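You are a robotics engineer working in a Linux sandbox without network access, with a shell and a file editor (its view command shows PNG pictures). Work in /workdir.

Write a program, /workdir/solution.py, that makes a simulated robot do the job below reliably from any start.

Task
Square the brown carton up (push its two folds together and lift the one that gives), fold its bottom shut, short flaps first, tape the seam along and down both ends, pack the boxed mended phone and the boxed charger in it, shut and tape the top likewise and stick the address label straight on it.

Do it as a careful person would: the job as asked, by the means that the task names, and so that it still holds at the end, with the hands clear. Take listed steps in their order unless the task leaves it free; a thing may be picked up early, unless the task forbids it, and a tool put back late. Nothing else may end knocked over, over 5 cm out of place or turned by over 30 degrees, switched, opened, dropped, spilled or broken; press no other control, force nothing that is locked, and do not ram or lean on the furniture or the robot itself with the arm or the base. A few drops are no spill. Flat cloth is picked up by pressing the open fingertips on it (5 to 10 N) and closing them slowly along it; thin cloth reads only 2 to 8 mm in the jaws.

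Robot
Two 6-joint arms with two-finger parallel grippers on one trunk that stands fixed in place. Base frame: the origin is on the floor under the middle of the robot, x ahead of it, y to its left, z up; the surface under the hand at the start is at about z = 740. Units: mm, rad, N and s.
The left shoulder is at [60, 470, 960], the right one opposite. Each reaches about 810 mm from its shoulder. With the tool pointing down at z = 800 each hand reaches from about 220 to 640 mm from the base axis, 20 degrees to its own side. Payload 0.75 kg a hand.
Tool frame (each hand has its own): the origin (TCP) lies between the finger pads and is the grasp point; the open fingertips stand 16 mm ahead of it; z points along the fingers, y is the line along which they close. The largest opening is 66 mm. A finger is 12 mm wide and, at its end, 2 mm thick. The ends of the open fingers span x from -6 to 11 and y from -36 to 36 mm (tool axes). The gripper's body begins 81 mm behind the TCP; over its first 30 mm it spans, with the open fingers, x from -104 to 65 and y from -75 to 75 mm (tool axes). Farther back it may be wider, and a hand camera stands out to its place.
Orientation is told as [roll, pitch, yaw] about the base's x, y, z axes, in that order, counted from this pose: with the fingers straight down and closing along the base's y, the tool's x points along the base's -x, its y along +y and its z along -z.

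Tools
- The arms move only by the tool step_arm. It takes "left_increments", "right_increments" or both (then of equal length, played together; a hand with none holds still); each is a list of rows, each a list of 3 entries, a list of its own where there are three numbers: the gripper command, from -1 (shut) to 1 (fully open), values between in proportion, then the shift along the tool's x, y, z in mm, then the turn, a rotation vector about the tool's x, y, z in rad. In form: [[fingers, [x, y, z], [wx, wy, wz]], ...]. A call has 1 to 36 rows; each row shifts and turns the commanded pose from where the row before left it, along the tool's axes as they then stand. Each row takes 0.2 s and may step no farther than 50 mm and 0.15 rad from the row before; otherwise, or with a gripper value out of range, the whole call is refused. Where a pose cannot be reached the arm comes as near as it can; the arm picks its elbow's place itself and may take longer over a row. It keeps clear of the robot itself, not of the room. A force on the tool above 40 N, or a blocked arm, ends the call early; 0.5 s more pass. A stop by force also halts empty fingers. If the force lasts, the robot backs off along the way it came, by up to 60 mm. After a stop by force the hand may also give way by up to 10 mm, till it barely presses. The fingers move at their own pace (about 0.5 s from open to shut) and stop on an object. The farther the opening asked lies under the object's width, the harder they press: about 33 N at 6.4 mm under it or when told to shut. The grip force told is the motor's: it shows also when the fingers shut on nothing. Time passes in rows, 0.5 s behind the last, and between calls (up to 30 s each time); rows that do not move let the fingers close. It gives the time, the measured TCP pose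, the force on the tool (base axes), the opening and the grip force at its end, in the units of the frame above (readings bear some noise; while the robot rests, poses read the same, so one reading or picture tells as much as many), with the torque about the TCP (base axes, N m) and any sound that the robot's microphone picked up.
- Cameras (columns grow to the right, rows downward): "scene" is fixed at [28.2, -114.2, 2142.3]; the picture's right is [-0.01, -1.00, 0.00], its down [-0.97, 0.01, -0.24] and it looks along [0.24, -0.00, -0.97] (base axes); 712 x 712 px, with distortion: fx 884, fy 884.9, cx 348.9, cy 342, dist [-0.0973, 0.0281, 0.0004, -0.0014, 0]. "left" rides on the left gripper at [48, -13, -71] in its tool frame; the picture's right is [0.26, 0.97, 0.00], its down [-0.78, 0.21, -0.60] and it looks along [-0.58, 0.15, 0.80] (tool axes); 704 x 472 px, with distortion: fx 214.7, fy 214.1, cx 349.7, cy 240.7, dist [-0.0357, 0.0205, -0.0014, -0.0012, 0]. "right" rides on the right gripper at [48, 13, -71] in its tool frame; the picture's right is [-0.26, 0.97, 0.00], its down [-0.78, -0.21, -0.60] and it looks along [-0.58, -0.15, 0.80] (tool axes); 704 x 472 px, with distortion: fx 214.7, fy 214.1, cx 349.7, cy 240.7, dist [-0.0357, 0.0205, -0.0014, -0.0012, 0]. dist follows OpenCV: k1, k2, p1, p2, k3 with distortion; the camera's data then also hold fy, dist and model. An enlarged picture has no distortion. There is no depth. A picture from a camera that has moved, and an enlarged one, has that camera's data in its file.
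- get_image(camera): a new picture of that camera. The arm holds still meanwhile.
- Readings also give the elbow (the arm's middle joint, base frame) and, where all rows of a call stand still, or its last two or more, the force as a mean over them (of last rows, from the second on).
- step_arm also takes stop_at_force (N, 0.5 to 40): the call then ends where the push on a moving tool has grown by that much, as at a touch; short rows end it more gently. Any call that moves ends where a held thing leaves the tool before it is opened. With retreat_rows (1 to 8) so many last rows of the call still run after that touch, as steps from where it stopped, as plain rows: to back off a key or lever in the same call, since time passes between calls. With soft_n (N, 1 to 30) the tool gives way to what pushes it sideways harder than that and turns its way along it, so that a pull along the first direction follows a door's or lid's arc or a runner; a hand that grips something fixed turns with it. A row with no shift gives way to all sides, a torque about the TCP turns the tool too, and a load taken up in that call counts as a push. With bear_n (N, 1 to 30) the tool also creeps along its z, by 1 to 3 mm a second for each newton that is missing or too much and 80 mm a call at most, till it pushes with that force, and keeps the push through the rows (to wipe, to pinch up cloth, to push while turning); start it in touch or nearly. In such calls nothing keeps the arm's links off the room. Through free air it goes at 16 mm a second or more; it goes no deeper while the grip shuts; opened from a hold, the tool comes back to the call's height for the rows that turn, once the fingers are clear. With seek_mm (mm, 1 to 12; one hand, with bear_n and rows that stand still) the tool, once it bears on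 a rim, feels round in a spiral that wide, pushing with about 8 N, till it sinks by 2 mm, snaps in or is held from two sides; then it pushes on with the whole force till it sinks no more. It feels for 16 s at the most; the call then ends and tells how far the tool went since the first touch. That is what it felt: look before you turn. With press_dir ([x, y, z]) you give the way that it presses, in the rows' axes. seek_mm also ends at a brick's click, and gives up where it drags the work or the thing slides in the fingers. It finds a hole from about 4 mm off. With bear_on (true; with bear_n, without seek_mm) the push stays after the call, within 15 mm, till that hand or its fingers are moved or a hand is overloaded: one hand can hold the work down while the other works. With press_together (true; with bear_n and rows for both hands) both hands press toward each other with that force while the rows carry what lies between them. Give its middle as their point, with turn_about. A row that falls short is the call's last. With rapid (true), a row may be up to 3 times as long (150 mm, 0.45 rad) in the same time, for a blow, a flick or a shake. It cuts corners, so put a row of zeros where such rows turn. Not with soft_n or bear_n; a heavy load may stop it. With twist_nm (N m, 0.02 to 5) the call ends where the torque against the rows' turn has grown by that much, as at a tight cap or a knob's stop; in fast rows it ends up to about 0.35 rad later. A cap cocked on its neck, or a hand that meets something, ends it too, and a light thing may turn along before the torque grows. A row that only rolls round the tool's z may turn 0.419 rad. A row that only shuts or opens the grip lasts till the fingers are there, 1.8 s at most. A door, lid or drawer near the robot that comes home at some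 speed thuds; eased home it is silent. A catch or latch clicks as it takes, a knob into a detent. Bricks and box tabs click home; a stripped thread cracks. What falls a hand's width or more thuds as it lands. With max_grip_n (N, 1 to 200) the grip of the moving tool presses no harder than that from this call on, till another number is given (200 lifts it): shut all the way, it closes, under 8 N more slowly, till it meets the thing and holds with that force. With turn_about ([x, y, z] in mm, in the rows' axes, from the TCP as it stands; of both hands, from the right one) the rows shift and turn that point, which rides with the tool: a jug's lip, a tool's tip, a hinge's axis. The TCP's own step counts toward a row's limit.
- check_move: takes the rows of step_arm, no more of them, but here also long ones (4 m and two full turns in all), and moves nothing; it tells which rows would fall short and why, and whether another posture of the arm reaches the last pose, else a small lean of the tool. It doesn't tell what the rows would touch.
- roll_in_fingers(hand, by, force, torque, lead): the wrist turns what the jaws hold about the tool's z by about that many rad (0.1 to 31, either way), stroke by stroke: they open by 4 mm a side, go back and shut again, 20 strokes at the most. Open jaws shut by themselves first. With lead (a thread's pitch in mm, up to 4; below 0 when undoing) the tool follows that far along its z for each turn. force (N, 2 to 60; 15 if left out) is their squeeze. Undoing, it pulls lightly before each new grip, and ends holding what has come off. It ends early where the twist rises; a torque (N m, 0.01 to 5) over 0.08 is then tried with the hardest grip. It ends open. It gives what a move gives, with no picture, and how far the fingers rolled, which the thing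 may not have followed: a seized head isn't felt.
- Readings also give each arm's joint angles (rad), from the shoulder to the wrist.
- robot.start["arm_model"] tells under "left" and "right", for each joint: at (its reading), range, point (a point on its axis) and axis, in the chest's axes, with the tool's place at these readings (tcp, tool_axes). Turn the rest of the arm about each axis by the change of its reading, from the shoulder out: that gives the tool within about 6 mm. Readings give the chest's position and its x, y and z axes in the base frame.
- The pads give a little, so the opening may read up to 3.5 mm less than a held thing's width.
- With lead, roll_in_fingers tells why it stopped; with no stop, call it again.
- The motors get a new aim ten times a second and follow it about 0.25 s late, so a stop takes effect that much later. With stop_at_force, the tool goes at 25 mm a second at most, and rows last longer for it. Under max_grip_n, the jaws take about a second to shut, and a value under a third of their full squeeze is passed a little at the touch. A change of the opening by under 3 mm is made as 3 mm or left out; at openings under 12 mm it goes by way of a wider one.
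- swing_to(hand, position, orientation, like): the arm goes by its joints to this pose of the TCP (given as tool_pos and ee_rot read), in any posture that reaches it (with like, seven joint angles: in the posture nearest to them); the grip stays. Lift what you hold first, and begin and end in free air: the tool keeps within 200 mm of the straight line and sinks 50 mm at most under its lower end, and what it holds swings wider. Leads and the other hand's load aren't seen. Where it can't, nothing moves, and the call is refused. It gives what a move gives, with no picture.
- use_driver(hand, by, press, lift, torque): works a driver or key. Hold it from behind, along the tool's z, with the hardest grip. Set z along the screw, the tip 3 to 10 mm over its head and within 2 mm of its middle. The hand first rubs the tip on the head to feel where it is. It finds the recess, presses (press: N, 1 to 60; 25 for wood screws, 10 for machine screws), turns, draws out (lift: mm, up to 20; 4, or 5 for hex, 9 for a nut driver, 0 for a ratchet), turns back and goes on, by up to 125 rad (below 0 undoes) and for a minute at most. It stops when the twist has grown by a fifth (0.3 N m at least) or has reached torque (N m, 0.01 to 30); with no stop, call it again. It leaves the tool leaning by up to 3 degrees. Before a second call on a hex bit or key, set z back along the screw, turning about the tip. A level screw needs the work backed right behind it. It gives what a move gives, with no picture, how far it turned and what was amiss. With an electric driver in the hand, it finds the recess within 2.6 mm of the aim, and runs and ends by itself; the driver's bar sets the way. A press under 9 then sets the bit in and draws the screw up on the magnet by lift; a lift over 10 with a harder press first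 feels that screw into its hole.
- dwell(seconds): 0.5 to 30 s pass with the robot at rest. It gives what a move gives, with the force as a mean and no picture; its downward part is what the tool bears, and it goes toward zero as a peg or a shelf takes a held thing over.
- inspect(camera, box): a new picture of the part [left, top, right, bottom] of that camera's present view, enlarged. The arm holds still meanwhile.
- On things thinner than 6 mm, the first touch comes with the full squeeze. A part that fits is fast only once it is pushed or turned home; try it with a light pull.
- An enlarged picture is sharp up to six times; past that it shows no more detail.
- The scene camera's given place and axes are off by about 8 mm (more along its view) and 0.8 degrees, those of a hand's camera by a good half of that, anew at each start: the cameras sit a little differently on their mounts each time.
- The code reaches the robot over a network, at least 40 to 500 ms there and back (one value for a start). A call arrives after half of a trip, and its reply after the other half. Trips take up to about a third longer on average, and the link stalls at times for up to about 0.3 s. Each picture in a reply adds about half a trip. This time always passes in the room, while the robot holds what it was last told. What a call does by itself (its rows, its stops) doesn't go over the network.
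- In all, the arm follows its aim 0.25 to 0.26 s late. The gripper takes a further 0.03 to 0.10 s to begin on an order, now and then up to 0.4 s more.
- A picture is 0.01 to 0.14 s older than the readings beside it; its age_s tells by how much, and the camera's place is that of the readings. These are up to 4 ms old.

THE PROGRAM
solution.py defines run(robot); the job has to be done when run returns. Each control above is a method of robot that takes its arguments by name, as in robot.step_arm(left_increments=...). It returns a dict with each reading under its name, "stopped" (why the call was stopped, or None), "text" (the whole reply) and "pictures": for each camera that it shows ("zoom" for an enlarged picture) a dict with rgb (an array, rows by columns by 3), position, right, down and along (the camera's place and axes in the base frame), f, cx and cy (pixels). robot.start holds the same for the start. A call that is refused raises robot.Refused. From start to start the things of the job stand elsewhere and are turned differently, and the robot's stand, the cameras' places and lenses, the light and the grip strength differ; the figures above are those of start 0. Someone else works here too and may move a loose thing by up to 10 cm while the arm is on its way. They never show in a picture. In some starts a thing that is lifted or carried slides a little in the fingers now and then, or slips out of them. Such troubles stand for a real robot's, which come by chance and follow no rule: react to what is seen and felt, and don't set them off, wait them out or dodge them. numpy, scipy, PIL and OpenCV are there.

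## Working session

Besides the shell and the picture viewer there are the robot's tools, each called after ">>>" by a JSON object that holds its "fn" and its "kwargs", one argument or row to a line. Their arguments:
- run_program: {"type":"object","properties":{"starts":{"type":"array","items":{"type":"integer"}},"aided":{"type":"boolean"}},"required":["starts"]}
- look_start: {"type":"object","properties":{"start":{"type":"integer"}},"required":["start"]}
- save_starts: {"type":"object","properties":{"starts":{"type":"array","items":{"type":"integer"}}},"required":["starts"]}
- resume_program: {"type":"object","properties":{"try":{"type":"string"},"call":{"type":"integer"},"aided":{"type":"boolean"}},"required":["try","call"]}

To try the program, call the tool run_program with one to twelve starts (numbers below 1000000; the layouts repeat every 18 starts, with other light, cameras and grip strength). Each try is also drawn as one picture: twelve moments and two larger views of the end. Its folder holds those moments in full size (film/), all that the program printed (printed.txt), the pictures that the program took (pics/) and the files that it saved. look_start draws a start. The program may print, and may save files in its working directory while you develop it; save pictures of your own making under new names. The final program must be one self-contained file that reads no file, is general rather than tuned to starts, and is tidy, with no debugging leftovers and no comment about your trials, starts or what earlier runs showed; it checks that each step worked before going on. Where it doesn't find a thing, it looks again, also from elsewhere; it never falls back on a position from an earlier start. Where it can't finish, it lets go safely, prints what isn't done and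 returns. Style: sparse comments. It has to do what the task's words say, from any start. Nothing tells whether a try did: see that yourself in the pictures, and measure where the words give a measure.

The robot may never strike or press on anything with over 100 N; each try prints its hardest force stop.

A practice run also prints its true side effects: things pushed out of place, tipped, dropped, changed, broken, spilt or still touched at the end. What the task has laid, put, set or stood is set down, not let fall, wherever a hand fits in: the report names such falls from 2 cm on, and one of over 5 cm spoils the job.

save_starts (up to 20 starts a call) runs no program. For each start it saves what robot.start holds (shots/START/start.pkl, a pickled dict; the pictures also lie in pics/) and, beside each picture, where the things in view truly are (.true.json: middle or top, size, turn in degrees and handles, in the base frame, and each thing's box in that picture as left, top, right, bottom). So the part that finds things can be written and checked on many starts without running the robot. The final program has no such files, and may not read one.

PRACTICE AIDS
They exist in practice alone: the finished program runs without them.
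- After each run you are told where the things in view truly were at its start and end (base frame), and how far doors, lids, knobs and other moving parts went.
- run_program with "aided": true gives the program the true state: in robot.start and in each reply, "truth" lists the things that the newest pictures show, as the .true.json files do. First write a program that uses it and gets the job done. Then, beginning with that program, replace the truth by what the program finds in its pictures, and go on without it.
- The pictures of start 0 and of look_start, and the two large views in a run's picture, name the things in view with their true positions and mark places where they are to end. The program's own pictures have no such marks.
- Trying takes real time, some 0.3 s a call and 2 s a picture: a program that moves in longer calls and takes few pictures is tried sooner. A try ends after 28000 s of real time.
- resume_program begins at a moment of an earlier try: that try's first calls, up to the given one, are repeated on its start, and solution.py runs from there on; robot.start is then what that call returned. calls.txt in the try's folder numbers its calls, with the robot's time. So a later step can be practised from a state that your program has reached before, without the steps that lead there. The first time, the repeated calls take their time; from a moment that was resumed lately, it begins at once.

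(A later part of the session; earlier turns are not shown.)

```bash
cd /workdir && cat src/b_cal.py src/c_things.py
```

```text
# ------------------------------------------------------------- calibration

VIEWS = {'left': [[-.6, .52, .73, -.05, 1.94, .54], [-.23, .25, 1.87, -1.16, 1.13, 1.99],
                  [.4, -.04, 2.39, -.9, 1.2, 1.75], [.05, .24, 1.79, -.88, 1.35, -.54],
                  [-.53, .14, 2.01, -1.44, .83, -1.12], [-.61, -.03, 1.85, -.93, .36, .96],
                  [-1.38, -.25, 2.2, 1.13, .75, -1.13], [-1.3, -.07, 2.11, .88, 1.01, -2.26]],
         'right': [[1.59, -.3, 2.25, -1.17, 1.43, 1.36], [1.32, -.03, 2.39, -1.59, .45, 1.5],
                   [.73, .36, 1.11, -.44, 1.96, 2.03], [.42, .47, 1.03, .87, 1.6, .73],
                   [.02, .27, 1.85, .93, 1.29, -1.7], [-.54, .08, 2.33, 1.12, 1.63, .23],
                   [.6, .07, 2.16, 1.46, .52, .83], [-.37, -.72, 2.38, 1.05, 1.07, .39]]}
# Planes on which pictures are laid flat for matching: corner, step to the right, step down, size.
SHEETS = [(vec(780, 650, 785), vec(0, -1.1, 0), vec(-1.1, 0, 0), (1300, 600)),
          (vec(790, 150, 1060), vec(0, -1.1, 0), vec(-0.45, 0, -1), (720, 340))]
# Unknowns: camera shift, camera turn and, for an arm, joint offsets and shift of its base.
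UNKNOWNS = {'left': slice(0, 15), 'right': slice(15, 30), 'scene': slice(30, 36)}
SPREAD = np.r_[np.tile([3, 3, 7] + [.006] * 3 + [.02, .01, .01, .05, .03, .03, 4, 4, 1.5], 2), [8] * 3, [.012] * 3]


class View:
    """A picture with its camera; q holds the joint angles for a hand's camera."""

    def __init__(self, picture, camera, q=None):
        self.rgb, self.camera, self.q = picture['rgb'], camera, q
        u, _, vt = np.linalg.svd(np.c_[picture['right'], picture['down'], picture['along']])
        self.told = self.c, self.R = vec(*picture['position']), u @ vt
        self.f = vec(picture['f'], picture.get('fy', picture['f']))
        self.middle = vec(picture['cx'], picture['cy']) - 0.5
        self.dist = vec(*picture.get('dist', [0] * 5))
        self.size = vec(*self.rgb.shape[1::-1])

    def corrected(self, unknowns):
        (c, R), x = self.told, unknowns[UNKNOWNS[self.camera]]
        if self.q is None:
            return c + x[:3], R @ from_rotvec(x[3:6])
        (p0, R0), (p1, R1) = forward(self.camera, self.q), forward(self.camera, self.q + x[6:12])
        return p1 + x[12:] + R1 @ (R0.T @ (c - p0) + x[:3]), R1 @ R0.T @ R @ from_rotvec(x[3:6])

    def project(self, points):
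        d = (points - self.c) @ self.R
        x, y = np.moveaxis(np.clip(d[..., :2] / np.maximum(d[..., 2:], 1e-3), -3, 3), -1, 0)
        k1, k2, p1, p2, k3 = self.dist
        r = x * x + y * y
        return np.stack([x * k + 2 * p1 * x * y + p2 * (r + 2 * x * x),
                         y * k + p1 * (r + 2 * y * y) + 2 * p2 * x * y], -1) * self.f + self.middle

    def inside(self, pixels, border=0):
        return ((pixels > border) & (pixels < self.size - 1 - border)).all(-1)

    def sheet(self, corner, right, down, size):
        """The picture laid onto a plane, and where that plane is in view."""
        i, j = np.meshgrid(np.arange(size[0]), np.arange(size[1]))
        pixels = self.project(corner + i[..., None] * right + j[..., None] * down).astype(np.float32)
        return cv2.remap(self.rgb, pixels, None, cv2.INTER_CUBIC, borderMode=cv2.BORDER_REPLICATE), self.inside(pixels)


def features(view, sheet):
    """Rays (camera axes) to the picture's corners and blobs, and what they look like."""
    image, seen = view.sheet(*sheet)
    image = cv2.cvtColor(image, cv2.COLOR_RGB2GRAY)
    sift = cv2.SIFT_create(1200, contrastThreshold=0.02)
    found = sift.detect(image, cv2.erode(seen.astype(np.uint8), np.ones((9, 9))))
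    found = {(round(k.pt[0]), round(k.pt[1])): k for k in found if k.size < 14}
    if len(found) < 5:
        return None
    found, looks = sift.compute(image, [cv2.KeyPoint(*k.pt, k.size, 0, k.response, k.octave) for k in found.values()])
    xy = np.array([k.pt for k in found]) - 0.25
    rays = (sheet[0] + xy[:, :1] * sheet[1] + xy[:, 1:] * sheet[2] - view.c) @ view.R
    return unit(rays), np.sqrt(looks / np.maximum(looks.sum(1, keepdims=True), 1))


def meet(c1, d1, c2, d2):
    """How far two rays miss each other, how far along each that is, and the sine between them."""
    n = np.cross(d1, d2)
    nn = np.maximum((n * n).sum(-1), 1e-9)
    b = c2 - c1
    return (b * n).sum(-1) / np.sqrt(nn), (np.cross(b, d2) * n).sum(-1) / nn, (np.cross(b, d1) * n).sum(-1) / nn, np.sqrt(nn)


def matches(views):
    """Rows of: two views, and the ray in each to one and the same feature."""
    out = []
    for sheet in SHEETS:
        found = [features(view, sheet) for view in views]
        for i, j in product(range(len(views)), repeat=2):
            if j >= i or not found[i] or not found[j] or views[i].camera == views[j].camera == 'scene':
                continue
            likeness = found[i][1] @ found[j][1].T
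            best = likeness.argmax(1)
            second, first = np.sqrt(np.maximum(2 - 2 * np.sort(likeness, 1)[:, -2:], 0)).T
            rays = found[i][0], found[j][0][best]
            miss, t1, t2, sine = meet(views[i].c, rays[0] @ views[i].R.T, views[j].c, rays[1] @ views[j].R.T)
            height = views[i].c[2] + t1 * (rays[0] @ views[i].R[2])
            good = np.flatnonzero((first < 0.8 * second) & (first < 0.5) & (likeness.argmax(0)[best] == np.arange(len(best)))
                                  & (abs(miss) < 70) & (t1 > 90) & (t2 > 90) & (abs(height - 875) < 275) & (sine > 0.15))
            if len(good) >= 4:
                out += [(i, j, *rays[0][k], *rays[1][k]) for k in good[np.argsort(first[good])][:60]]
    return np.array(out).reshape(-1, 8)


def calibrate(views):
    """The errors of joints and cameras that make the views agree, and how many matches bear them out."""
    pairs = matches(views)
    first, second = pairs[:, :2].T.astype(int)
    focal = vec(*[min(view.f[0], 2000) for view in views])

    def misses(x):
        c, R = map(np.array, zip(*[view.corrected(x) for view in views]))
        miss, t1, t2, _ = meet(c[first], np.einsum('nij,nj->ni', R[first], pairs[:, 2:5]),
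                               c[second], np.einsum('nij,nj->ni', R[second], pairs[:, 5:]))
        return miss, np.sqrt((t1 / focal[first]) ** 2 + (t2 / focal[second]) ** 2 + 1)

    x = np.zeros(len(SPREAD))
    for scale in (12, 6, 3, 1.5, 1, 0.6, 0.4, 0.4, 0.4):
        miss, noise = misses(x)
        weight = 1 / (1 + (miss / noise / scale) ** 2) / noise / max(scale, 1)
        J = np.array([(misses(x + dx)[0] - miss) * weight / 0.01 for dx in np.diag(SPREAD * 0.01)]).T
        x = x - SPREAD * np.linalg.solve(J.T @ J + np.eye(len(x)), J.T @ (miss * weight) + x / SPREAD)
    miss, noise = misses(x)
    return x, (abs(miss) < noise).sum()


class Eyes:
    """Takes pictures, with the cameras' places put right."""

    def __init__(self, rig):
        self.rig = rig
        self.errors = np.zeros(len(SPREAD))
        self.whole = View(rig.robot.start['pictures']['scene'], 'scene')

    def view(self, picture, camera):
        view = View(picture, camera, self.rig.arm[camera].q if camera in SIDES else None)
        view.c, view.R = view.corrected(self.errors)
        return view

    def picture(self, camera):
        return self.view(self.rig.call('get_image', camera=camera)['pictures'][camera], camera)

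    def zoom(self, centre, half, whole=None):
        """An enlarged part of the scene camera's view, or of the given one."""
        whole = whole or self.whole
        reach = min(half * whole.f[0] / norm(centre - whole.c), whole.size.min() / 2 - 1)
        middle = np.clip(whole.project(centre), reach, whole.size - reach)
        box = [int(k) for k in np.r_[middle - reach, middle + reach]]
        return self.view(self.rig.call('inspect', camera=whole.camera, box=box)['pictures']['zoom'], whole.camera)

    def calibrate(self):
        rig = self.rig
        rig.glide(PARK)
        views = [self.zoom(vec(480, 80, 780), 330), self.zoom(vec(520, -340, 780), 330)]
        for goals in zip(*VIEWS.values()):
            rig.glide({side: vec(*q) for side, q in zip(SIDES, goals)})
            views += [self.picture(side) for side in SIDES]
        rig.glide(PARK)
        self.errors, support = calibrate(views)
        if support < 300:
            raise Failed('the cameras could not be calibrated')
        for side, arm in rig.arm.items():
            arm.offsets, arm.shift = np.split(self.errors[UNKNOWNS[side]][6:], [6])
            rig.swing(side, PARK[side])
        for view in views + [self.whole]:
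            view.c, view.R = view.corrected(self.errors)
        return views


# ------------------------------------------------------------------ things

CARD, FLAP, FLAT_TOP = 3.6, 75.5, 12.6
HALF_LONG, HALF_WIDE, HALF_HIGH = 110.0, 75.0, 50.5
RIM_UPRIGHT = TABLE + 2 * HALF_HIGH + 1.5
RIM_ON_FLAPS = TABLE + 2 * HALF_HIGH + FLAP
FLOOR = TABLE + 8
ITEMS = {'charger': vec(85, 50, 30), 'phone': vec(140, 45, 50)}
LABEL, LABEL_HEIGHT = vec(114, 76), 75.0

# The gun's axes: from the handle's end towards the head, towards the roll, and off the side plate.
ROLLER, ROLL, GRASP, GUN_MIDDLE = vec(295, -33.5, 0), vec(189, 27, 0), vec(112, 0, 0), vec(153.5, 17, 0)
GUN_WEIGHT = 4.3

Frame = namedtuple('Frame', 'p R')
SQUARE_HOLD = Frame(-DOWN @ GRASP, DOWN)


class Placed:
    """A carton's place on the table: u runs along its long walls, v across them."""

    @property
    def u(self):
        return heading(self.az)

    @property
    def v(self):
        return heading(self.az + 90)

    def at(self, along, aside=0, up=0):
        return vec(self.x, self.y, self.level + up) + self.u * along + self.v * aside

    def towards(self, goal, t):
        x, y, az = (1 - t) * vec(*self[:3]) + t * vec(*goal[:3])
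        return self._replace(x=x, y=y, az=az)

    def off(self, other):
        return max(np.hypot(self.x - other.x, self.y - other.y), 2 * abs(wrap(self.az - other.az, 180)))


class Lying(Placed, namedtuple('Lying', 'x y az angle')):
    """On the long wall whose middle is at x, y; the walls' angle is 2 when flat and 90 when square."""
    level = TABLE

    def fold(self, angle):
        c, s = cos_sin(angle)
        return self.at(HALF_LONG + 2 * HALF_WIDE * c, 0, 2 * HALF_WIDE * s)

    def hull(self):
        c, s = np.multiply(cos_sin(self.angle), HALF_WIDE)
        return Box(self.at(c, 0, s + 2), turn(Z, self.az), vec(HALF_LONG + abs(c) + CARD * s / HALF_WIDE, HALF_HIGH + FLAP, s + CARD))


class Standing(Placed, namedtuple('Standing', 'x y az level shorts longs skew', defaults=((0, 0), (0, 0), 0))):
    """On end, with the rim at level; the upper flaps' angles (-u, +u and -v, +v) are 0 upright and 90 shut."""

    def facing(self, az):
        """The same carton, with u taken the way that lies nearer to az."""
        order = 1 if abs(wrap(self.az - az)) <= 90 else -1
        return self._replace(az=az + wrap(self.az - az, 180), shorts=self.shorts[::order], longs=self.longs[::order])

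    def hull(self):
        top = self.level + max(CARD, FLAP * cos_sin(min(self.shorts + self.longs, key=abs))[0] + 2)
        splay = max(0, -FLAP * cos_sin(min(self.longs))[1])
        return flat_box(self.x, self.y, self.az, 2 * (HALF_LONG + CARD), 2 * (HALF_WIDE + CARD + splay), top)


def gun_boxes(gun):
    return {'gun': Box(gun.p + gun.R @ vec(153.5, -15, 0), gun.R, vec(153.5, 31, 29)),
            'roll': Box(gun.p + gun.R @ ROLL, gun.R, vec(48, 53, 29))}


def gun_balls(held=SQUARE_HOLD):
    roll = [(*ROLL + heading(a) * 36 + Z * z, 21) for a in range(0, 360, 45) for z in (-13, 13)]
    head = [(s, t, z, 18) for s, t in ((262, -8), (293, -30)) for z in (-14, 14)]
    balls = np.array([(s, 0, 0, 16) for s in (10, 35, 60, 85)] + roll + head, float)
    return np.c_[held.p + balls[:, :3] @ held.R.T, balls[:, 3]]


def box_balls(held, half):
    radius = half[1:].max()
    return np.array([(*held.p + held.R[:, 0] * s, radius * 1.2) for s in np.linspace(-1, 1, 5) * (half[0] - radius / 2)])


def feeder_box(label):
    return flat_box(*(label.p + label.R[:, 0] * 26)[:2], azimuth(label.R[:, 0]), 118, 120, TABLE + LABEL_HEIGHT)


def outline(box, spacing=30):
    """Points along a box's edges, as balls without a radius."""
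    points = []
    for k in range(3):
        t = np.linspace(-1, 1, int(2 * box.half[k] / spacing) + 2)
        points += [np.roll(np.c_[t, np.full((len(t), 2), corner)], k, 1) for corner in product((-1, 1), repeat=2)]
    points = box.centre + np.vstack(points) * box.half @ box.R.T
    return np.c_[points, np.zeros(len(points))]


# -------------------------------------------------------------- hand poses

def held_pose(origin, axes, held, grip=None, push=ZERO):
    """The hand's pose that gives a held thing this place and these axes."""
    R = axes @ held.R.T
    return Pose(origin - R @ held.p, R, grip, push)


def drag_poses(flat, grasp, height=0, force=0):
    """Both hands' fingertips on the flat carton; grasp tells how the left hand leans and is turned."""
    az, tilt, mount = grasp
    return (tip(flat.at(-80, 0, 9 + height), hand(lean(heading(az), tilt), heading(az), X * mount), -1.0, -Z * force),
            tip(flat.at(170, 0, FLAT_TOP + height), hand(lean(Y, 12), Y, X), -1.0, -Z * force))


def fold_poses(flat, angle, squeeze, left_lean, right_lean, mount):
    """The left fingertip on the table behind one fold, a right finger's pad against the other."""
    u = flat.u
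    R = hand(lean(-u, right_lean), u, flat.v)
    pad = flat.fold(angle) + Z * 5 - u * (0.6 * squeeze - 2)
    return (tip(flat.at(0.4 * squeeze - HALF_LONG - 2), hand(lean(u, left_lean), u, flat.v * mount), -1.0),
            tip(pad + R[:, 1] * 33, R, 1.0))


# Walls' angle, how much closer than the folds the hands are sent, and the hands' leans.
RAISING = [(7, 28, 28, 12), (14, 28, 28, 14), (22, 24, 28, 16), (30, 20, 28, 16), (40, 14, 28, 16),
           (50, 10, 30, 16), (60, 7, 33, 14), (70, 6, 38, 12), (80, 5, 42, 10), (88, 5, 45, 8)]


def top_pose(flat, angle, press, tilt=-20, grip=-0.6):
    """The right fingertips on the upper long wall."""
    R, gap = hand(lean(flat.u, tilt), flat.u, flat.v), 33 * (grip + 1)
    height = 2 * CARD - press + max(0, gap * R[2, 1])
    return tip(flat.fold(angle) - flat.u * 67 + Z * height - R[:, 1] * gap / 2, R, grip)


def clamp_poses(middle, axis, half, gap, back, closing, tilt):
    """Both hands' fingertips against two opposite walls; the left hand pushes along the axis."""
    c, s = cos_sin(tilt)
    return tuple(tip(middle - d * (half + CARD + gap + 6 * abs(s)), hand(d * c - back[0] * s, closing, back[1]), 0.3)
                 for d in (axis, -axis))


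def carrying(pose, keys, hover, leave):
    """A way for both hands, with the carton's hull: hover, close in, clamp, carry, let go and leave."""
    (angle, height, t), (last_angle, last_height, last_t) = keys[0], keys[-1]
    return zip(*[pose(angle, height + rise, t, gap) for rise, gap in (hover, (0, hover[1]), (0, 10))],
               *[pose(*key, -6) for key in keys],
               *[pose(last_angle, last_height + rise, last_t, gap) for rise, gap in ((0, 10), leave)])


def carried(start, goal, t, height):
    x, y = (1 - t) * start[:2] + t * vec(goal.x, goal.y)
    return vec(x, y, TABLE + height)


def standing_way(tube, goal):
    """The tube, clamped by its end walls and tipped so that its bottom comes up."""
    def pose(angle, height, t, gap):
        R = turn(Z, tube.az + t * (goal.az - tube.az)) @ turn(X, -angle)
        middle = carried(tube.at(HALF_WIDE * cos_sin(tube.angle)[0]), goal, t, height)
        back = R @ unit(Z - Y)
        return (clamp_poses(middle + R @ vec(0, -15, 25), R[:, 0], HALF_LONG, gap, (back, back), R @ (Y + Z), 10),
                Box(middle, R, vec(HALF_LONG + CARD, HALF_HIGH + FLAP, HALF_WIDE + CARD)))
    return carrying(pose, [(0, 78.6, 0), (0, 100, 0), (15, 135, 0.1), (30, 155, 0.3), (45, 165, 0.5), (60, 165, 0.7),
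                           (75, 160, 0.9), (90, 140, 1), (90, 126, 1)], (40, 30), (30, 40))


def flipping_way(carton, goal):
    """The carton, clamped by its long walls and rolled over."""
    def pose(angle, height, t, gap):
        R = turn(Z, carton.az + t * (goal.az - carton.az)) @ turn(Y, -angle)
        middle, up = carried(carton.at(0), goal, t, height), R[:, 2]
        return (clamp_poses(middle - up * 5, -R[:, 1], HALF_WIDE, gap, (up, -up), R[:, 0], 12 - 24 * angle / 180),
                Box(middle - up * 36, R, vec(HALF_LONG + CARD, HALF_WIDE + CARD, 90)))
    return carrying(pose, [(0, 126, 0), (0, 150, 0), (0, 195, 0), (15, 200, 0.1), (30, 200, 0.2), (45, 200, 0.3), (90, 190, 0.6),
                           (135, 165, 0.9), (160, 125, 1), (180, 69, 1), (180, 54, 1)], (40, 20), (40, 25))


def shifting_way(carton, goal):
    """The carton, clamped high on its long walls and set down elsewhere."""
    def pose(_, height, t, gap):
        now = carton.towards(goal, t)
        return clamp_poses(now.at(0, 0, height - 20), -now.v, HALF_WIDE, gap, (Z, -Z), now.u, 22), now.hull()
    return carrying(pose, [(0, 0, 0), (0, 12, 0), (0, 12, 1), (0, 0, 1)], (40, 25), (40, 25))


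def short_poses(carton, angle, radius=40, off=0):
    c, s = cos_sin(angle)
    tilt = np.interp(angle, [0, 90, 120, 150, 170], [32, 18, 12, 2, 0])
    return tuple(tip(carton.at(0, 20, -CARD) + out * HALF_LONG + (Z * c - out * s) * radius + (out * c + Z * s) * (4 + off),
                     hand(lean(-out, tilt) + carton.v * 0.18, carton.u, carton.v), -1.0) for out in (-carton.u, carton.u))


def long_poses(carton, angle, radius=46, off=0):
    c, s = cos_sin(angle)
    return tuple(tip(carton.at(0) + out * HALF_WIDE + (Z * c - out * s) * radius + (out * c + Z * s) * (5 + off),
                     hand(lean(-out, 42), carton.v, carton.u), -1.0) for out in (carton.v, -carton.v))


def splay_poses(carton, aside, up, tilt):
    return tuple(tip(carton.at(0, 0, up) + out * aside, hand(lean(-out, tilt), carton.u, out), 0.3)
                 for out in (carton.v, -carton.v))


SPLAYING = [(60, 120, 25), (44, 90, 25), (44, 52, 25), (62, 52, 22), (89, 53, 12), (107, 45, 8), (118, 35, 8),
            (107, 45, 8), (89, 53, 12), (70, 95, 25)]


def swivel_pose(carton, goal, flap, mount, t, height=0, grip=-1.0, along=0):
    """A long flap (0: -v, 1: +v) pinched to drag the carton round to the goal: hand pose and its hull."""
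    now = carton.towards(goal, t)
    out = now.v * (2 * flap - 1)
    c, s = cos_sin(carton.longs[flap])
    up = Z * c - out * s
    point = now.at(along) + out * (HALF_WIDE + CARD / 2) + up * (50 + height)
    return tip(point, hand(-up, out, across(out) * mount), grip), now.hull()


def item_grasp(item, way_round, tilt, roll):
    """From above across the item's width: the hand's pose, and the item's place in that hand."""
    axes = turn(Z, azimuth(item.R[:, 0]) + way_round) @ turn(X, roll)
    pose = tip(item.centre + axes @ vec(10, 0, item.half[2] - 16), axes @ hand(lean(X, tilt), Y, X), 1.0)
    return pose, Frame(pose.R.T @ (item.centre - pose.p), pose.R.T @ axes)


def hold_pose(carton, height=0, force=0, aside=False):
    """Two left fingertips on the long flaps: astride the seam, or beside it to let the roller by."""
    d = heading(carton.az + (-85 if aside else -42))
    point = carton.at(-20, 54, 7 + height) if aside else carton.at(-45, 0, 7 + height)
    return tip(point, hand(lean(d, 45), across(d), Z), 1.0, -(Z + carton.u * 0.15 * aside) * force)


def lift_way(gun, held=SQUARE_HOLD):
    """Rolls the gun up on its head, since it would swing in the fingers if it were lifted flat."""
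    way = []
    for roll, pitch, yaw, *shift in [(0, 0, 0), (0, 6, 0), (15, 14, 0), (30, 20, -4), (45, 24, -8), (55, 26, -12), (62, 28, -16),
                                     (65, 30, -20, -20, 10, 35), (80, 50, -25, -70, 60, 100), (90, 75, -25, -110, 130, 170)]:
        axes = gun.R @ turn(Z, yaw) @ turn(Y, pitch) @ turn(X, roll)
        low = 29 * abs(axes[2, 2]) + 12 * norm(axes[2, :2])
        roller = vec(*(gun.p + gun.R @ ROLLER)[:2], TABLE + low) + vec(*shift or ZERO)
        way.append(held_pose(roller - axes @ ROLLER, axes, held))
    return way


def roller_pose(carton, held, along, up, tilt, push=ZERO, yaw=0):
    """The roller on the seam's line, with the gun hanging in the seam's plane."""
    s = lean(carton.u, tilt)
    axes = turn(Z, yaw) @ np.c_[s, np.cross(-carton.v, s), -carton.v]
    return held_pose(carton.at(along, 0, up) - axes @ ROLLER, axes, held, -1.0, push)


TAPING = [(138, -25, 0), (138, -58, 0), (124, -58, 0), (124, 24, 0), (30, 16, 3), (-50, 16, 16), (-108, 17, 22), (-122, 17, 45),
          (-131, 3, 66), (-133, -18, 64), (-125, -54, 54), (-125, -55, 38), (-145, -50, 40), (-150, 30, 40), (-100, 80, 20)]


def label_pose(centre, long_axis, skew, depth, height, pitch, grip=None):
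    """The fingers one above the other at the label's free end, and turned by skew against it."""
    d = turn(Z, skew) @ long_axis
    c, s = cos_sin(pitch)
    return tip(centre - long_axis * (LABEL[0] / 2 - 15) + d * (depth - 15) + Z * height, hand(d * c - Z * s, Z, across(d)), grip)


def dab_pose(carton, along, aside, height, force=0):
    return tip(carton.at(along, aside, 8 + height), hand(lean(carton.v, 25), carton.u, Z), -0.2, -Z * force)
```

```bash
cd /workdir && cat src/g_job.py
```

```text
# --------------------------------------------------------------------- job

TRIES = 4


class Job:
    """The steps. Each one looks first and checks last, so that it can be tried again."""

    def __init__(self, robot):
        self.rig = Rig(robot)
        self.left, self.right = self.rig.arm.values()
        self.sight = Sight(self.rig)
        self.gun_home = self.held_gun = self.held_item = self.grasp = None

    def steps(self):
        return [('find the things', self.survey), ('make room', self.make_room), ('square the carton up', self.square_up),
                ('stand it bottom up', self.stand_up), ('fold the short bottom flaps', self.fold_shorts),
                ('turn it for taping', lambda: self.swivel('right', 0, self.spots.bottom, 90)),
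                ('fold the long bottom flaps', self.fold_longs), ('tape the bottom', self.tape),
                ('turn it over', self.turn_over), ('spread the top flaps', self.spread),
                ('turn it for packing', lambda: self.swivel('left', 1, self.spots.pack.facing(90), 90)),
                ('pack the charger', lambda: self.pack('charger', 38, 12, 6)), ('pack the phone', lambda: self.pack('phone', -18, 2, 0)),
                ('fold the short top flaps', self.fold_shorts),
                ('turn it for taping', lambda: self.swivel('left', 1, self.spots.top, -90)),
                ('fold the long top flaps', self.fold_longs), ('tape the top', self.tape), ('stick the label on', self.label)]

    def attempt(self, step):
        for tries_left in range(TRIES)[::-1]:
            try:
                return step()
            except Failed as reason:
                print('Trying again:' if tries_left else 'Giving up:', reason)
                self.withdraw()
                if not tries_left:
                    raise

    def withdraw(self):
        """Backs off, puts down what is held and parks the arms."""
        for side, arm in self.rig.arm.items():
            if np.allclose(arm.q_aim, PARK[side]):
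                continue
            with suppress(Failed):
                if arm.load is not None and arm.gap < 10:
                    self.dropped(side)
                if arm.load is None and arm.gap > 2 and arm.aim.grip == -1:
                    self.rig.fingers(side, min(1.0, (arm.gap + 25) / 33 - 1))
                self.rig.go(side, moved(arm.aim, -arm.aim.R[:, 2] * 30 * (arm.load is None) + Z * 10), moved(arm.aim, Z * 80), step=12)
        for _ in range(2):
            with suppress(Failed):
                if self.held_gun:
                    self.return_gun()
                if self.held_item:
                    self.set_down(self.places[self.held_item[0]])
                return self.rig.park()

    def dropped(self, side):
        self.rig.arm[side].empty()
        if side == 'right':
            self.held_gun = None
        else:
            self.held_item = None

    def note(self, carton):
        self.carton, self.rig.hull = carton, carton.hull()
        return carton

    def look(self, **expected):
        """The carton as it is seen with both arms out of the way."""
        self.note(self.carton._replace(**expected))
        self.rig.park()
        return self.note(self.sight.carton(self.carton))

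    def confirm(self, carton):
        if not self.sight.still_there(carton):
            raise Failed('the carton has been moved')

    def survey(self):
        layout = self.sight.survey()
        self.planner = Planner(self.rig, layout)
        self.spots, self.places = self.planner.arrange()
        self.rig.boxes = self.planner.boxes
        self.rig.boxes.update(layout.items)
        self.note(layout.flat)

    # ------------------------------------------------------------ the items

    def find(self, name):
        self.rig.park()
        self.rig.boxes[name] = self.sight.item(name, self.rig.boxes[name])
        return self.rig.boxes[name]

    def pick(self, name):
        rig, item = self.rig, self.find(name)
        self.grasp = self.planner.grasp(name, item, rig.hull, ALL_GRASPS)[0]
        at, held = item_grasp(item, *self.grasp)
        rig.enter('left', [moved(at, Z * 70), at])
        if not self.sight.item_still_there(name, item):
            raise Failed(f'the {name} has been moved')
        rig.go('left', at, step=12)
        if abs(rig.fingers('left', -1.0, 25) - 2 * item.half[1]) > 6:
            raise Failed(f'the {name} was not gripped')
        self.hold(name, held)
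        rig.go('left', moved(self.left.aim, Z * 30), step=10)
        self.check_grip(name)

    def hold(self, name, held):
        self.held_item = name, held
        self.left.load = box_balls(held, self.rig.boxes[name].half)

    def check_grip(self, name):
        if self.left.gap < 20:
            self.dropped('left')
            raise Failed(f'the {name} slipped out')

    def set_down(self, place):
        rig, (name, held) = self.rig, self.held_item
        item = rig.boxes.pop(name)
        try:
            way_round = self.planner.grasp(name, place, rig.hull, [(k, self.grasp[1], 0) for k in (0, 180)])[0][0]
            axes = turn(Z, azimuth(place.R[:, 0]) + way_round)
            centre = vec(*place.centre[:2], TABLE + item.half[2])
            rig.enter('left', [held_pose(centre + Z * height, axes, held) for height in (35, 0)])
            self.check_grip(name)
            held = self.sight.held_item(name, held, item.half)
            rig.go('left', held_pose(centre + Z * 15, axes, held), held_pose(centre, axes, held), step=8)
            item = Box(centre, axes, item.half)
        finally:
            rig.boxes[name] = item
        rig.fingers('left', 1.0)
        self.dropped('left')
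        rig.go('left', moved(self.left.aim, Z * 70))

    def clear_away(self):
        """Sets aside the items that lie where the work is done."""
        for name in ('phone', 'charger'):
            item, place = self.find(name), self.places[name]
            if norm(item.centre - place.centre) < 15:
                continue
            if any(gaps_to([self.rig.boxes[other]], outline(place, 10))[0] < 15 for other in ITEMS if other != name):
                place = self.places[name] = self.planner.parking(name, item, self.spots.pack)
            if place is not item:
                self.pick(name)
                self.set_down(place)
                if norm(self.find(name).centre - place.centre) > 15:
                    raise Failed(f'the {name} is not where it was put')

    def pack(self, name, along, fall, tilt):
        rig = self.rig
        carton = self.look().facing(-90)
        if name in rig.boxes:
            self.pick(name)
            if self.grasp[1] > 12:
                self.set_down(self.places[name])
                raise Failed(f'the {name} had to be fetched nearer first')
            half, held = rig.boxes[name].half, self.held_item[1]

            def pose(along, height, tilt=0, grip=None):
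                axes = turn(carton.v, -tilt) @ turn(Z, carton.az + 90)
                return held_pose(vec(*carton.at(along)[:2], FLOOR + half[2] + height), axes, held, grip)

            rig.enter('left', [pose(-18, 190), pose(along, fall, tilt)])
            self.check_grip(name)
            held = self.sight.held_item(name, held, half)
            self.hold(name, held)
            rig.go('left', pose(-18, 185), pose(-18, 120), step=12)
            self.check_grip(name)
            held = self.sight.held_item(name, held, half)
            rig.go('left', pose(-18, 112), pose(-18, fall + 12), pose(along, fall, tilt), step=10)
            rig.fingers('left', 0.85)
            self.dropped('left')
            del rig.boxes[name]
            rig.go('left', pose(along, fall + 25, tilt), pose(-18, 150), pose(-18, 185), step=12)
        if not self.sight.inside(name, self.look()):
            raise Failed(f'the {name} is not in the carton')

    # ----------------------------------------------------------- the carton

    def make_room(self):
        self.clear_away()
        goal = self.spots.flat
        for _ in range(3):
            flat = self.look()
            if flat.off(goal) < 12:
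                return
            grasp = self.planner.drag_grasp(flat, goal)[0]
            way = [drag_poses(flat.towards(goal, t), grasp, 0, 7) for t in np.linspace(0, 1, 4)]
            self.rig.enter_both([drag_poses(flat, grasp, 50)] + way)
            self.confirm(flat)
            self.rig.both(drag_poses(flat, grasp, 8), way[0], step=15)
            self.rig.both(*way, step=10)
            self.rig.both(drag_poses(goal, grasp), drag_poses(goal, grasp, 50), step=15)
            self.note(goal)
        if self.look().off(goal) > 25:
            raise Failed('the flat carton would not slide')

    def feel_heights(self, poses):
        """Rests both hands on known levels, and puts the arms' heights right by them."""
        rig = self.rig
        for _ in range(3):
            rig.both([moved(pose, Z * 25) for pose in poses], [moved(pose, Z * 8) for pose in poses])
            rig.both([Pose(pose.p - Z * 5, pose.R, pose.grip, -Z * 3) for pose in poses], step=3)
            errors = [(pose.p - arm.p + (pose.R - arm.R) @ vec(0, -33 * (pose.grip > 0), TIP))[2]
                      for pose, arm in zip(poses, rig.arm.values())]
            rig.both([moved(pose, Z * 20) for pose in poses])
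            for arm, error in zip(rig.arm.values(), errors):
                arm.shift = arm.shift + Z * error
            if max(errors) < 3:
                return
        raise Failed('the table is not where it was expected')

    def raise_walls(self, flat):
        rig, mount = self.rig, self.planner.fold_mount(flat)[0]
        rest = [k for k in RAISING if k[0] > flat.angle + 2]

        def poses(*k):
            return fold_poses(flat, *k, mount)

        left, right = apart = poses(flat.angle, -20, 28, 12)
        rig.enter_both([(moved(left, Z * 70), moved(right, Z * 60)), apart] + [poses(*k) for k in rest[::3]])
        self.confirm(flat)
        if flat.angle < 4:
            self.feel_heights((left, moved(right, Z * 2.4 - flat.u * 185)))
        rig.both((moved(left, Z * 20), moved(right, Z * 20)))
        rig.both(apart, poses(flat.angle, -4, 28, 12), step=6)
        squeeze = np.interp(flat.angle, *np.transpose(RAISING)[:2])
        rig.both(poses(flat.angle, squeeze, 28, 12), step=4)
        rig.both(*[poses(*k) for k in rest], step=8)
        rig.go('right', *[top_pose(flat, 88, *k, 1.0) for k in ((3, 0), (7, 5), (8, 12))], step=4, twist=0.04)
        rig.go('left', moved(self.left.aim, Z * 10 - flat.u * 10), moved(self.left.aim, Z * 100 - flat.u * 60),
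               moved(self.left.aim, Z * 170 - flat.u * 140))
        rig.go('right', top_pose(flat, 100, 10, 12, 1.0), step=6)
        rig.go('right', *[top_pose(flat, 100, 10, 12, grip) for grip in np.linspace(0.8, -0.6, 8)], step=2)
        rig.go('right', top_pose(flat, 100, 10, 0), top_pose(flat, 100, 10), twist=0.05)

    def lean_walls(self, flat, start, end):
        """Bends the walls past square and holds them there, since the folds spring back."""
        rig = self.rig
        rig.go('right', *[top_pose(flat, angle, 8) for angle in np.linspace(start, end, 10)], step=8)
        rig.dwell(25)
        rig.go('right', *[top_pose(flat, angle, 3) for angle in np.linspace(end, 100, 6)], step=8)
        rig.go('right', top_pose(flat, 92, 0), top_pose(flat, 88, -15), step=5)
        rig.go('right', moved(self.right.aim, Z * 60))

    def square_up(self):
        flat = self.look()
        if flat.angle < 80:
            self.raise_walls(flat)
            self.lean_walls(flat, 100, 131)
        if not 84 < self.look(angle=90).angle < 100:
            raise Failed('the carton is not square')

    def carry(self, carton, way):
        rig = self.rig
        rig.enter_both(way)
        self.confirm(carton)
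        rig.both(*way[1:3], step=20)
        rig.both(way[3], step=5)
        rig.both(*way[4:-3], step=15, twist=0.08)
        rig.both(*way[-3:-1], step=5)
        rig.both(way[-1], step=12)

    def stand_up(self):
        tube = self.look()
        if isinstance(tube, Lying):
            self.carry(tube, next(standing_way(tube, self.spots.stood)))
            self.note(self.spots.stood)
        if not isinstance(self.look(), Standing):
            raise Failed('the carton does not stand')

    def fold_shorts(self):
        rig, carton = self.rig, self.look().facing(-90)
        rig.enter_both([short_poses(carton, 0, 60, 35), short_poses(carton, 90), short_poses(carton, 170)])
        self.confirm(carton)
        rig.both(short_poses(carton, 0, 40, 15))
        rig.both(*[short_poses(carton, angle) for angle in np.linspace(0, 175, 17)], step=12)
        rig.dwell(25)
        rig.both(*[short_poses(carton, angle) for angle in np.linspace(175, 70, 8)], short_poses(carton, 30, 120, 20), step=20)
        if min(self.look(shorts=(93, 93)).shorts) < 84:
            raise Failed('a short flap has sprung back')

    def swivel(self, side, flap, goal, by):
        rig = self.rig
        carton = self.note(self.look().facing(goal.az - by / 2))
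        if carton.off(goal) > 15:
            mount = self.planner.swivel_mount(side, carton, goal, flap)[0]

            def pose(t, height, grip=-1.0, along=0):
                return swivel_pose(carton, goal, flap, mount, t, height, grip, along)[0]

            way = [pose(t, 1) for t in np.linspace(0, 1, 8)]
            rig.enter(side, [pose(0, 60, 0.0)] + way)
            self.confirm(carton)
            rig.go(side, pose(0, 0, 0.0))
            if rig.fingers(side, -1.0, 20 if 'phone' in rig.boxes else 200) < 1:
                raise Failed('the flap was not gripped')
            rig.go(side, *way, step=12, twist=0.08)
            if side == 'right':  # the drag skews the untaped walls: go through their play and halfway back
                rig.go(side, pose(1, 1, along=16), step=4)
                rig.go(side, pose(1, 1, along=9), step=2)
            rig.fingers(side, 0.0)
            rig.go(side, moved(rig.arm[side].aim, -rig.arm[side].aim.R[:, 2] * 60))
            if self.look(x=goal.x, y=goal.y, az=goal.az).off(goal) > 20:
                raise Failed('the carton did not follow the hand')

    def fold_longs(self):
        rig, carton = self.rig, self.look().facing(0)
        start = min(carton.longs)
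        rig.enter_both([long_poses(carton, start, 55, 45), long_poses(carton, start), long_poses(carton, 90)])
        self.confirm(carton)
        rig.both(long_poses(carton, start, 46, 15))
        rig.both(*[long_poses(carton, angle) for angle in np.linspace(start, 100, 11)], step=8)
        rig.dwell(20)
        rig.both(*[long_poses(carton, angle) for angle in (80, 60, 40)], long_poses(carton, 30, 90, 40), step=15)
        if min(self.look(longs=(53, 53)).longs) < 40:
            raise Failed('a long flap did not fold')

    def turn_over(self):
        carton, spots = self.note(self.look().facing(0)), self.spots
        if carton.level == RIM_ON_FLAPS:
            if carton.off(spots.taped) > 25:
                self.carry(carton, next(shifting_way(carton, spots.taped)))
                self.note(spots.taped)
                carton = self.look()
            self.carry(carton, next(flipping_way(carton, spots.flipped)))
            self.note(spots.flipped)
        if self.look().level != RIM_UPRIGHT:
            raise Failed('the carton is not upright')

    def spread(self):
        rig, carton = self.rig, self.look().facing(0)
        way = [splay_poses(carton, *k) for k in SPLAYING]
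        rig.enter_both(way)
        self.confirm(carton)
        rig.both(*way[1:3], step=12)
        rig.both(*way[3:7], step=8)
        rig.both(*way[7:], step=12)
        if max(self.look(longs=SPLAYED).longs) > -8:
            raise Failed('a long flap did not stay open')

    # ------------------------------------------------------------- the tape

    def take_gun(self):
        rig = self.rig
        gun = self.sight.gun(rig.boxes['roll'].centre)
        rig.boxes.update(gun_boxes(gun))
        way = lift_way(gun)
        rig.enter('right', [moved(way[0], Z * 80)._replace(grip=1.0)] + way)
        if not self.sight.gun_still_there(gun):
            raise Failed('the tape gun has been moved')
        rig.go('right', moved(way[0], Z * 25), way[0], step=15)
        if abs(rig.fingers('right', -1.0) - 22) > 5:
            raise Failed('the tape gun was not gripped')
        self.gun_home, self.held_gun, self.right.load = self.gun_home or gun, SQUARE_HOLD, gun_balls()
        rig.go('right', *way[1:7], step=12)
        rig.go('right', *way[7:], step=15)
        self.right.weight = GUN_WEIGHT
        self.measure_gun()

    def measure_gun(self):
        if self.right.gap < 10:
            self.dropped('right')
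            raise Failed('the tape gun slipped out')
        held = self.held_gun = self.sight.held_gun(self.held_gun)
        self.right.point, self.right.load = held.p + held.R @ ROLLER, gun_balls(held)

    def return_gun(self):
        rig = self.rig
        rig.park('left')
        rig.boxes.update(gun_boxes(self.gun_home))
        rig.enter('right', lift_way(self.gun_home, self.held_gun)[::-1])
        self.measure_gun()
        way = lift_way(self.gun_home, self.held_gun)[::-1]
        rig.go('right', *way[:4], step=15)
        self.right.weight = 2.5
        rig.go('right', *way[4:], step=12)
        rig.fingers('right', 1.0)
        self.dropped('right')
        rig.go('right', moved(way[-1], Z * 90))

    def roll(self, *keys, push=ZERO, **options):
        self.rig.go('right', *[self.roller_pose(key, push) for key in keys], **options)

    def roller_pose(self, key, push):
        """Where the forearm would reach its stop, the gun is turned a little off the seam."""
        for yaw in range(9):
            pose = roller_pose(self.carton, self.held_gun, *key, push, yaw)
            if joint_margin(self.right.inverse(pose, self.right.q_aim)) > 0.04:
                break
        return pose

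    def tape_far_end(self):
        press = -self.carton.u * 6
        self.roll((140, -58, 0), (126, -58, 0), step=10)
        for along in (114, 102, 90, 78):
            self.roll((along, -58, 0), push=press)
            if self.right.torque @ self.carton.v < -0.78:
                break
        self.roll((along, -2, 0), push=press, step=5)
        self.roll((124, 0, 0), (124, 24, 0), (108, 24, 0), step=5)

    def tape_seam(self):
        carton, press = self.carton, -Z * 7
        self.measure_gun()
        self.roll((108, 24, 0), step=5)
        self.roll((108, 15.6, 0), (80, 15.6, 3), (30, 15.6, 3), push=press, step=6)
        self.rig.go('left', hold_pose(carton, 25), hold_pose(carton, 20, aside=True), hold_pose(carton, 0, 20, True), step=10)
        self.roll((-10, 15.6, 12), (-50, 15.6, 16), (-80, 15.6, 20), (-108, 15.6, 22), push=press, step=8, twist=0.05)

    def tape_near_end(self):
        u = self.carton.u
        self.roll((-108, 17, 22), (-122, 17, 45), (-131, 3, 66), (-133, -9, 66), step=5, twist=0.07)
        self.measure_gun()
        self.roll((-133, -18, 64), step=5)
        self.roll((-128, -18, 64), (-121, -18, 64), push=u * 6.5, step=4)
        self.roll((-121, -26, 63), (-121, -42, 58), (-121, -54, 54), push=u * 6.5, step=5)
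        self.rig.hears('snap')
        for tilt in (48, 44, 41, 38, 34, 30):
            self.roll((-121 - 0.4 * max(0, 40 - tilt), -55, tilt), push=u * 4, twist=0.05)
            if self.rig.hears('snap'):
                break
        self.roll((-145, -50, 40), (-160, 30, 40), step=10)

    def tape(self):
        rig, carton = self.rig, self.note(self.look().facing(0))
        self.take_gun()
        rig.enter('left', [hold_pose(carton, 58), hold_pose(carton), hold_pose(carton, aside=True)])
        self.confirm(carton)
        rig.go('left', hold_pose(carton, 40), hold_pose(carton, 0, 17), step=8)
        self.note(carton._replace(longs=SHUT))
        rig.enter('right', [roller_pose(carton, self.held_gun, *k) for k in [(148, -25, 0)] + TAPING])
        self.measure_gun()
        self.tape_far_end()
        self.tape_seam()
        self.tape_near_end()
        rig.go('left', hold_pose(carton, 40, aside=True), step=10)
        self.return_gun()
        if not self.sight.taped(self.look()):
            raise Failed('the tape does not cover the seam')

    # ------------------------------------------------------------ the label

    def take_label(self, skew):
        rig = self.rig
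        label = self.sight.label(rig.boxes['feeder'])
        rig.boxes['feeder'] = feeder_box(label)

        def pose(*k):
            return label_pose(label.p, label.R[:, 0], skew, *k)

        rig.enter('left', [pose(-30, 50, 30, 0.0), pose(-15, 0, 15), pose(15, 0, 15), pose(-20, 70, 15)])
        if not self.sight.label_still_there(label):
            raise Failed('the label has been moved')
        rig.go('left', pose(-25, 10, 18), pose(-15, 0, 15), step=15)
        rig.go('left', pose(15, -0.5, 15), step=8)
        rig.fingers('left', -1.0, 20)
        rig.go('left', pose(12, 10, 15), pose(0, 30, 15), step=4)
        rig.go('left', pose(-20, 70, 15), step=8)
        rig.go('left', pose(-20, 120, 15))

    def label(self):
        rig, carton = self.rig, self.note(self.look().facing(0))
        skew = self.planner.label_skew(carton)[0]
        self.take_label(skew)

        def pose(depth, height, grip=None):
            return label_pose(carton.at(0, LABEL_ASIDE, CARD), carton.u, skew, depth, height, 24, grip)

        def dab(along):
            rig.go('right', dab_pose(carton, along, LABEL_ASIDE, 20), dab_pose(carton, along, LABEL_ASIDE, 4))
            rig.go('right', dab_pose(carton, along, LABEL_ASIDE, 0, 8), step=3)

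        rig.enter('left', [pose(15, 80), pose(15, 5)])
        self.confirm(carton)
        self.sight.held_label(self.left.aim)
        rig.go('left', pose(15, 45), pose(15, 5), step=6)
        rig.enter('right', [dab_pose(carton, along, LABEL_ASIDE, 50) for along in (40, -40)])
        dab(40)
        rig.go('left', pose(15, 8, -0.6))
        rig.dwell(1)
        rig.go('left', pose(-20, 16), step=5)
        rig.go('left', pose(-60, 70))
        for along in (0, -40):
            rig.go('right', moved(self.right.aim, Z * 20))
            dab(along)
        rig.go('right', moved(self.right.aim, Z * 60))
        if not self.sight.labelled(self.look()):
            raise Failed('the label is not on straight')


def run(robot):
    job = Job(robot)
    steps = job.steps()
    for k, (_, step) in enumerate(steps):
        try:
            job.attempt(step)
        except Failed:
            print('Not done:', '; '.join(what for what, _ in steps[k:]))
            return
    print('The carton is packed, taped and labelled.')
```

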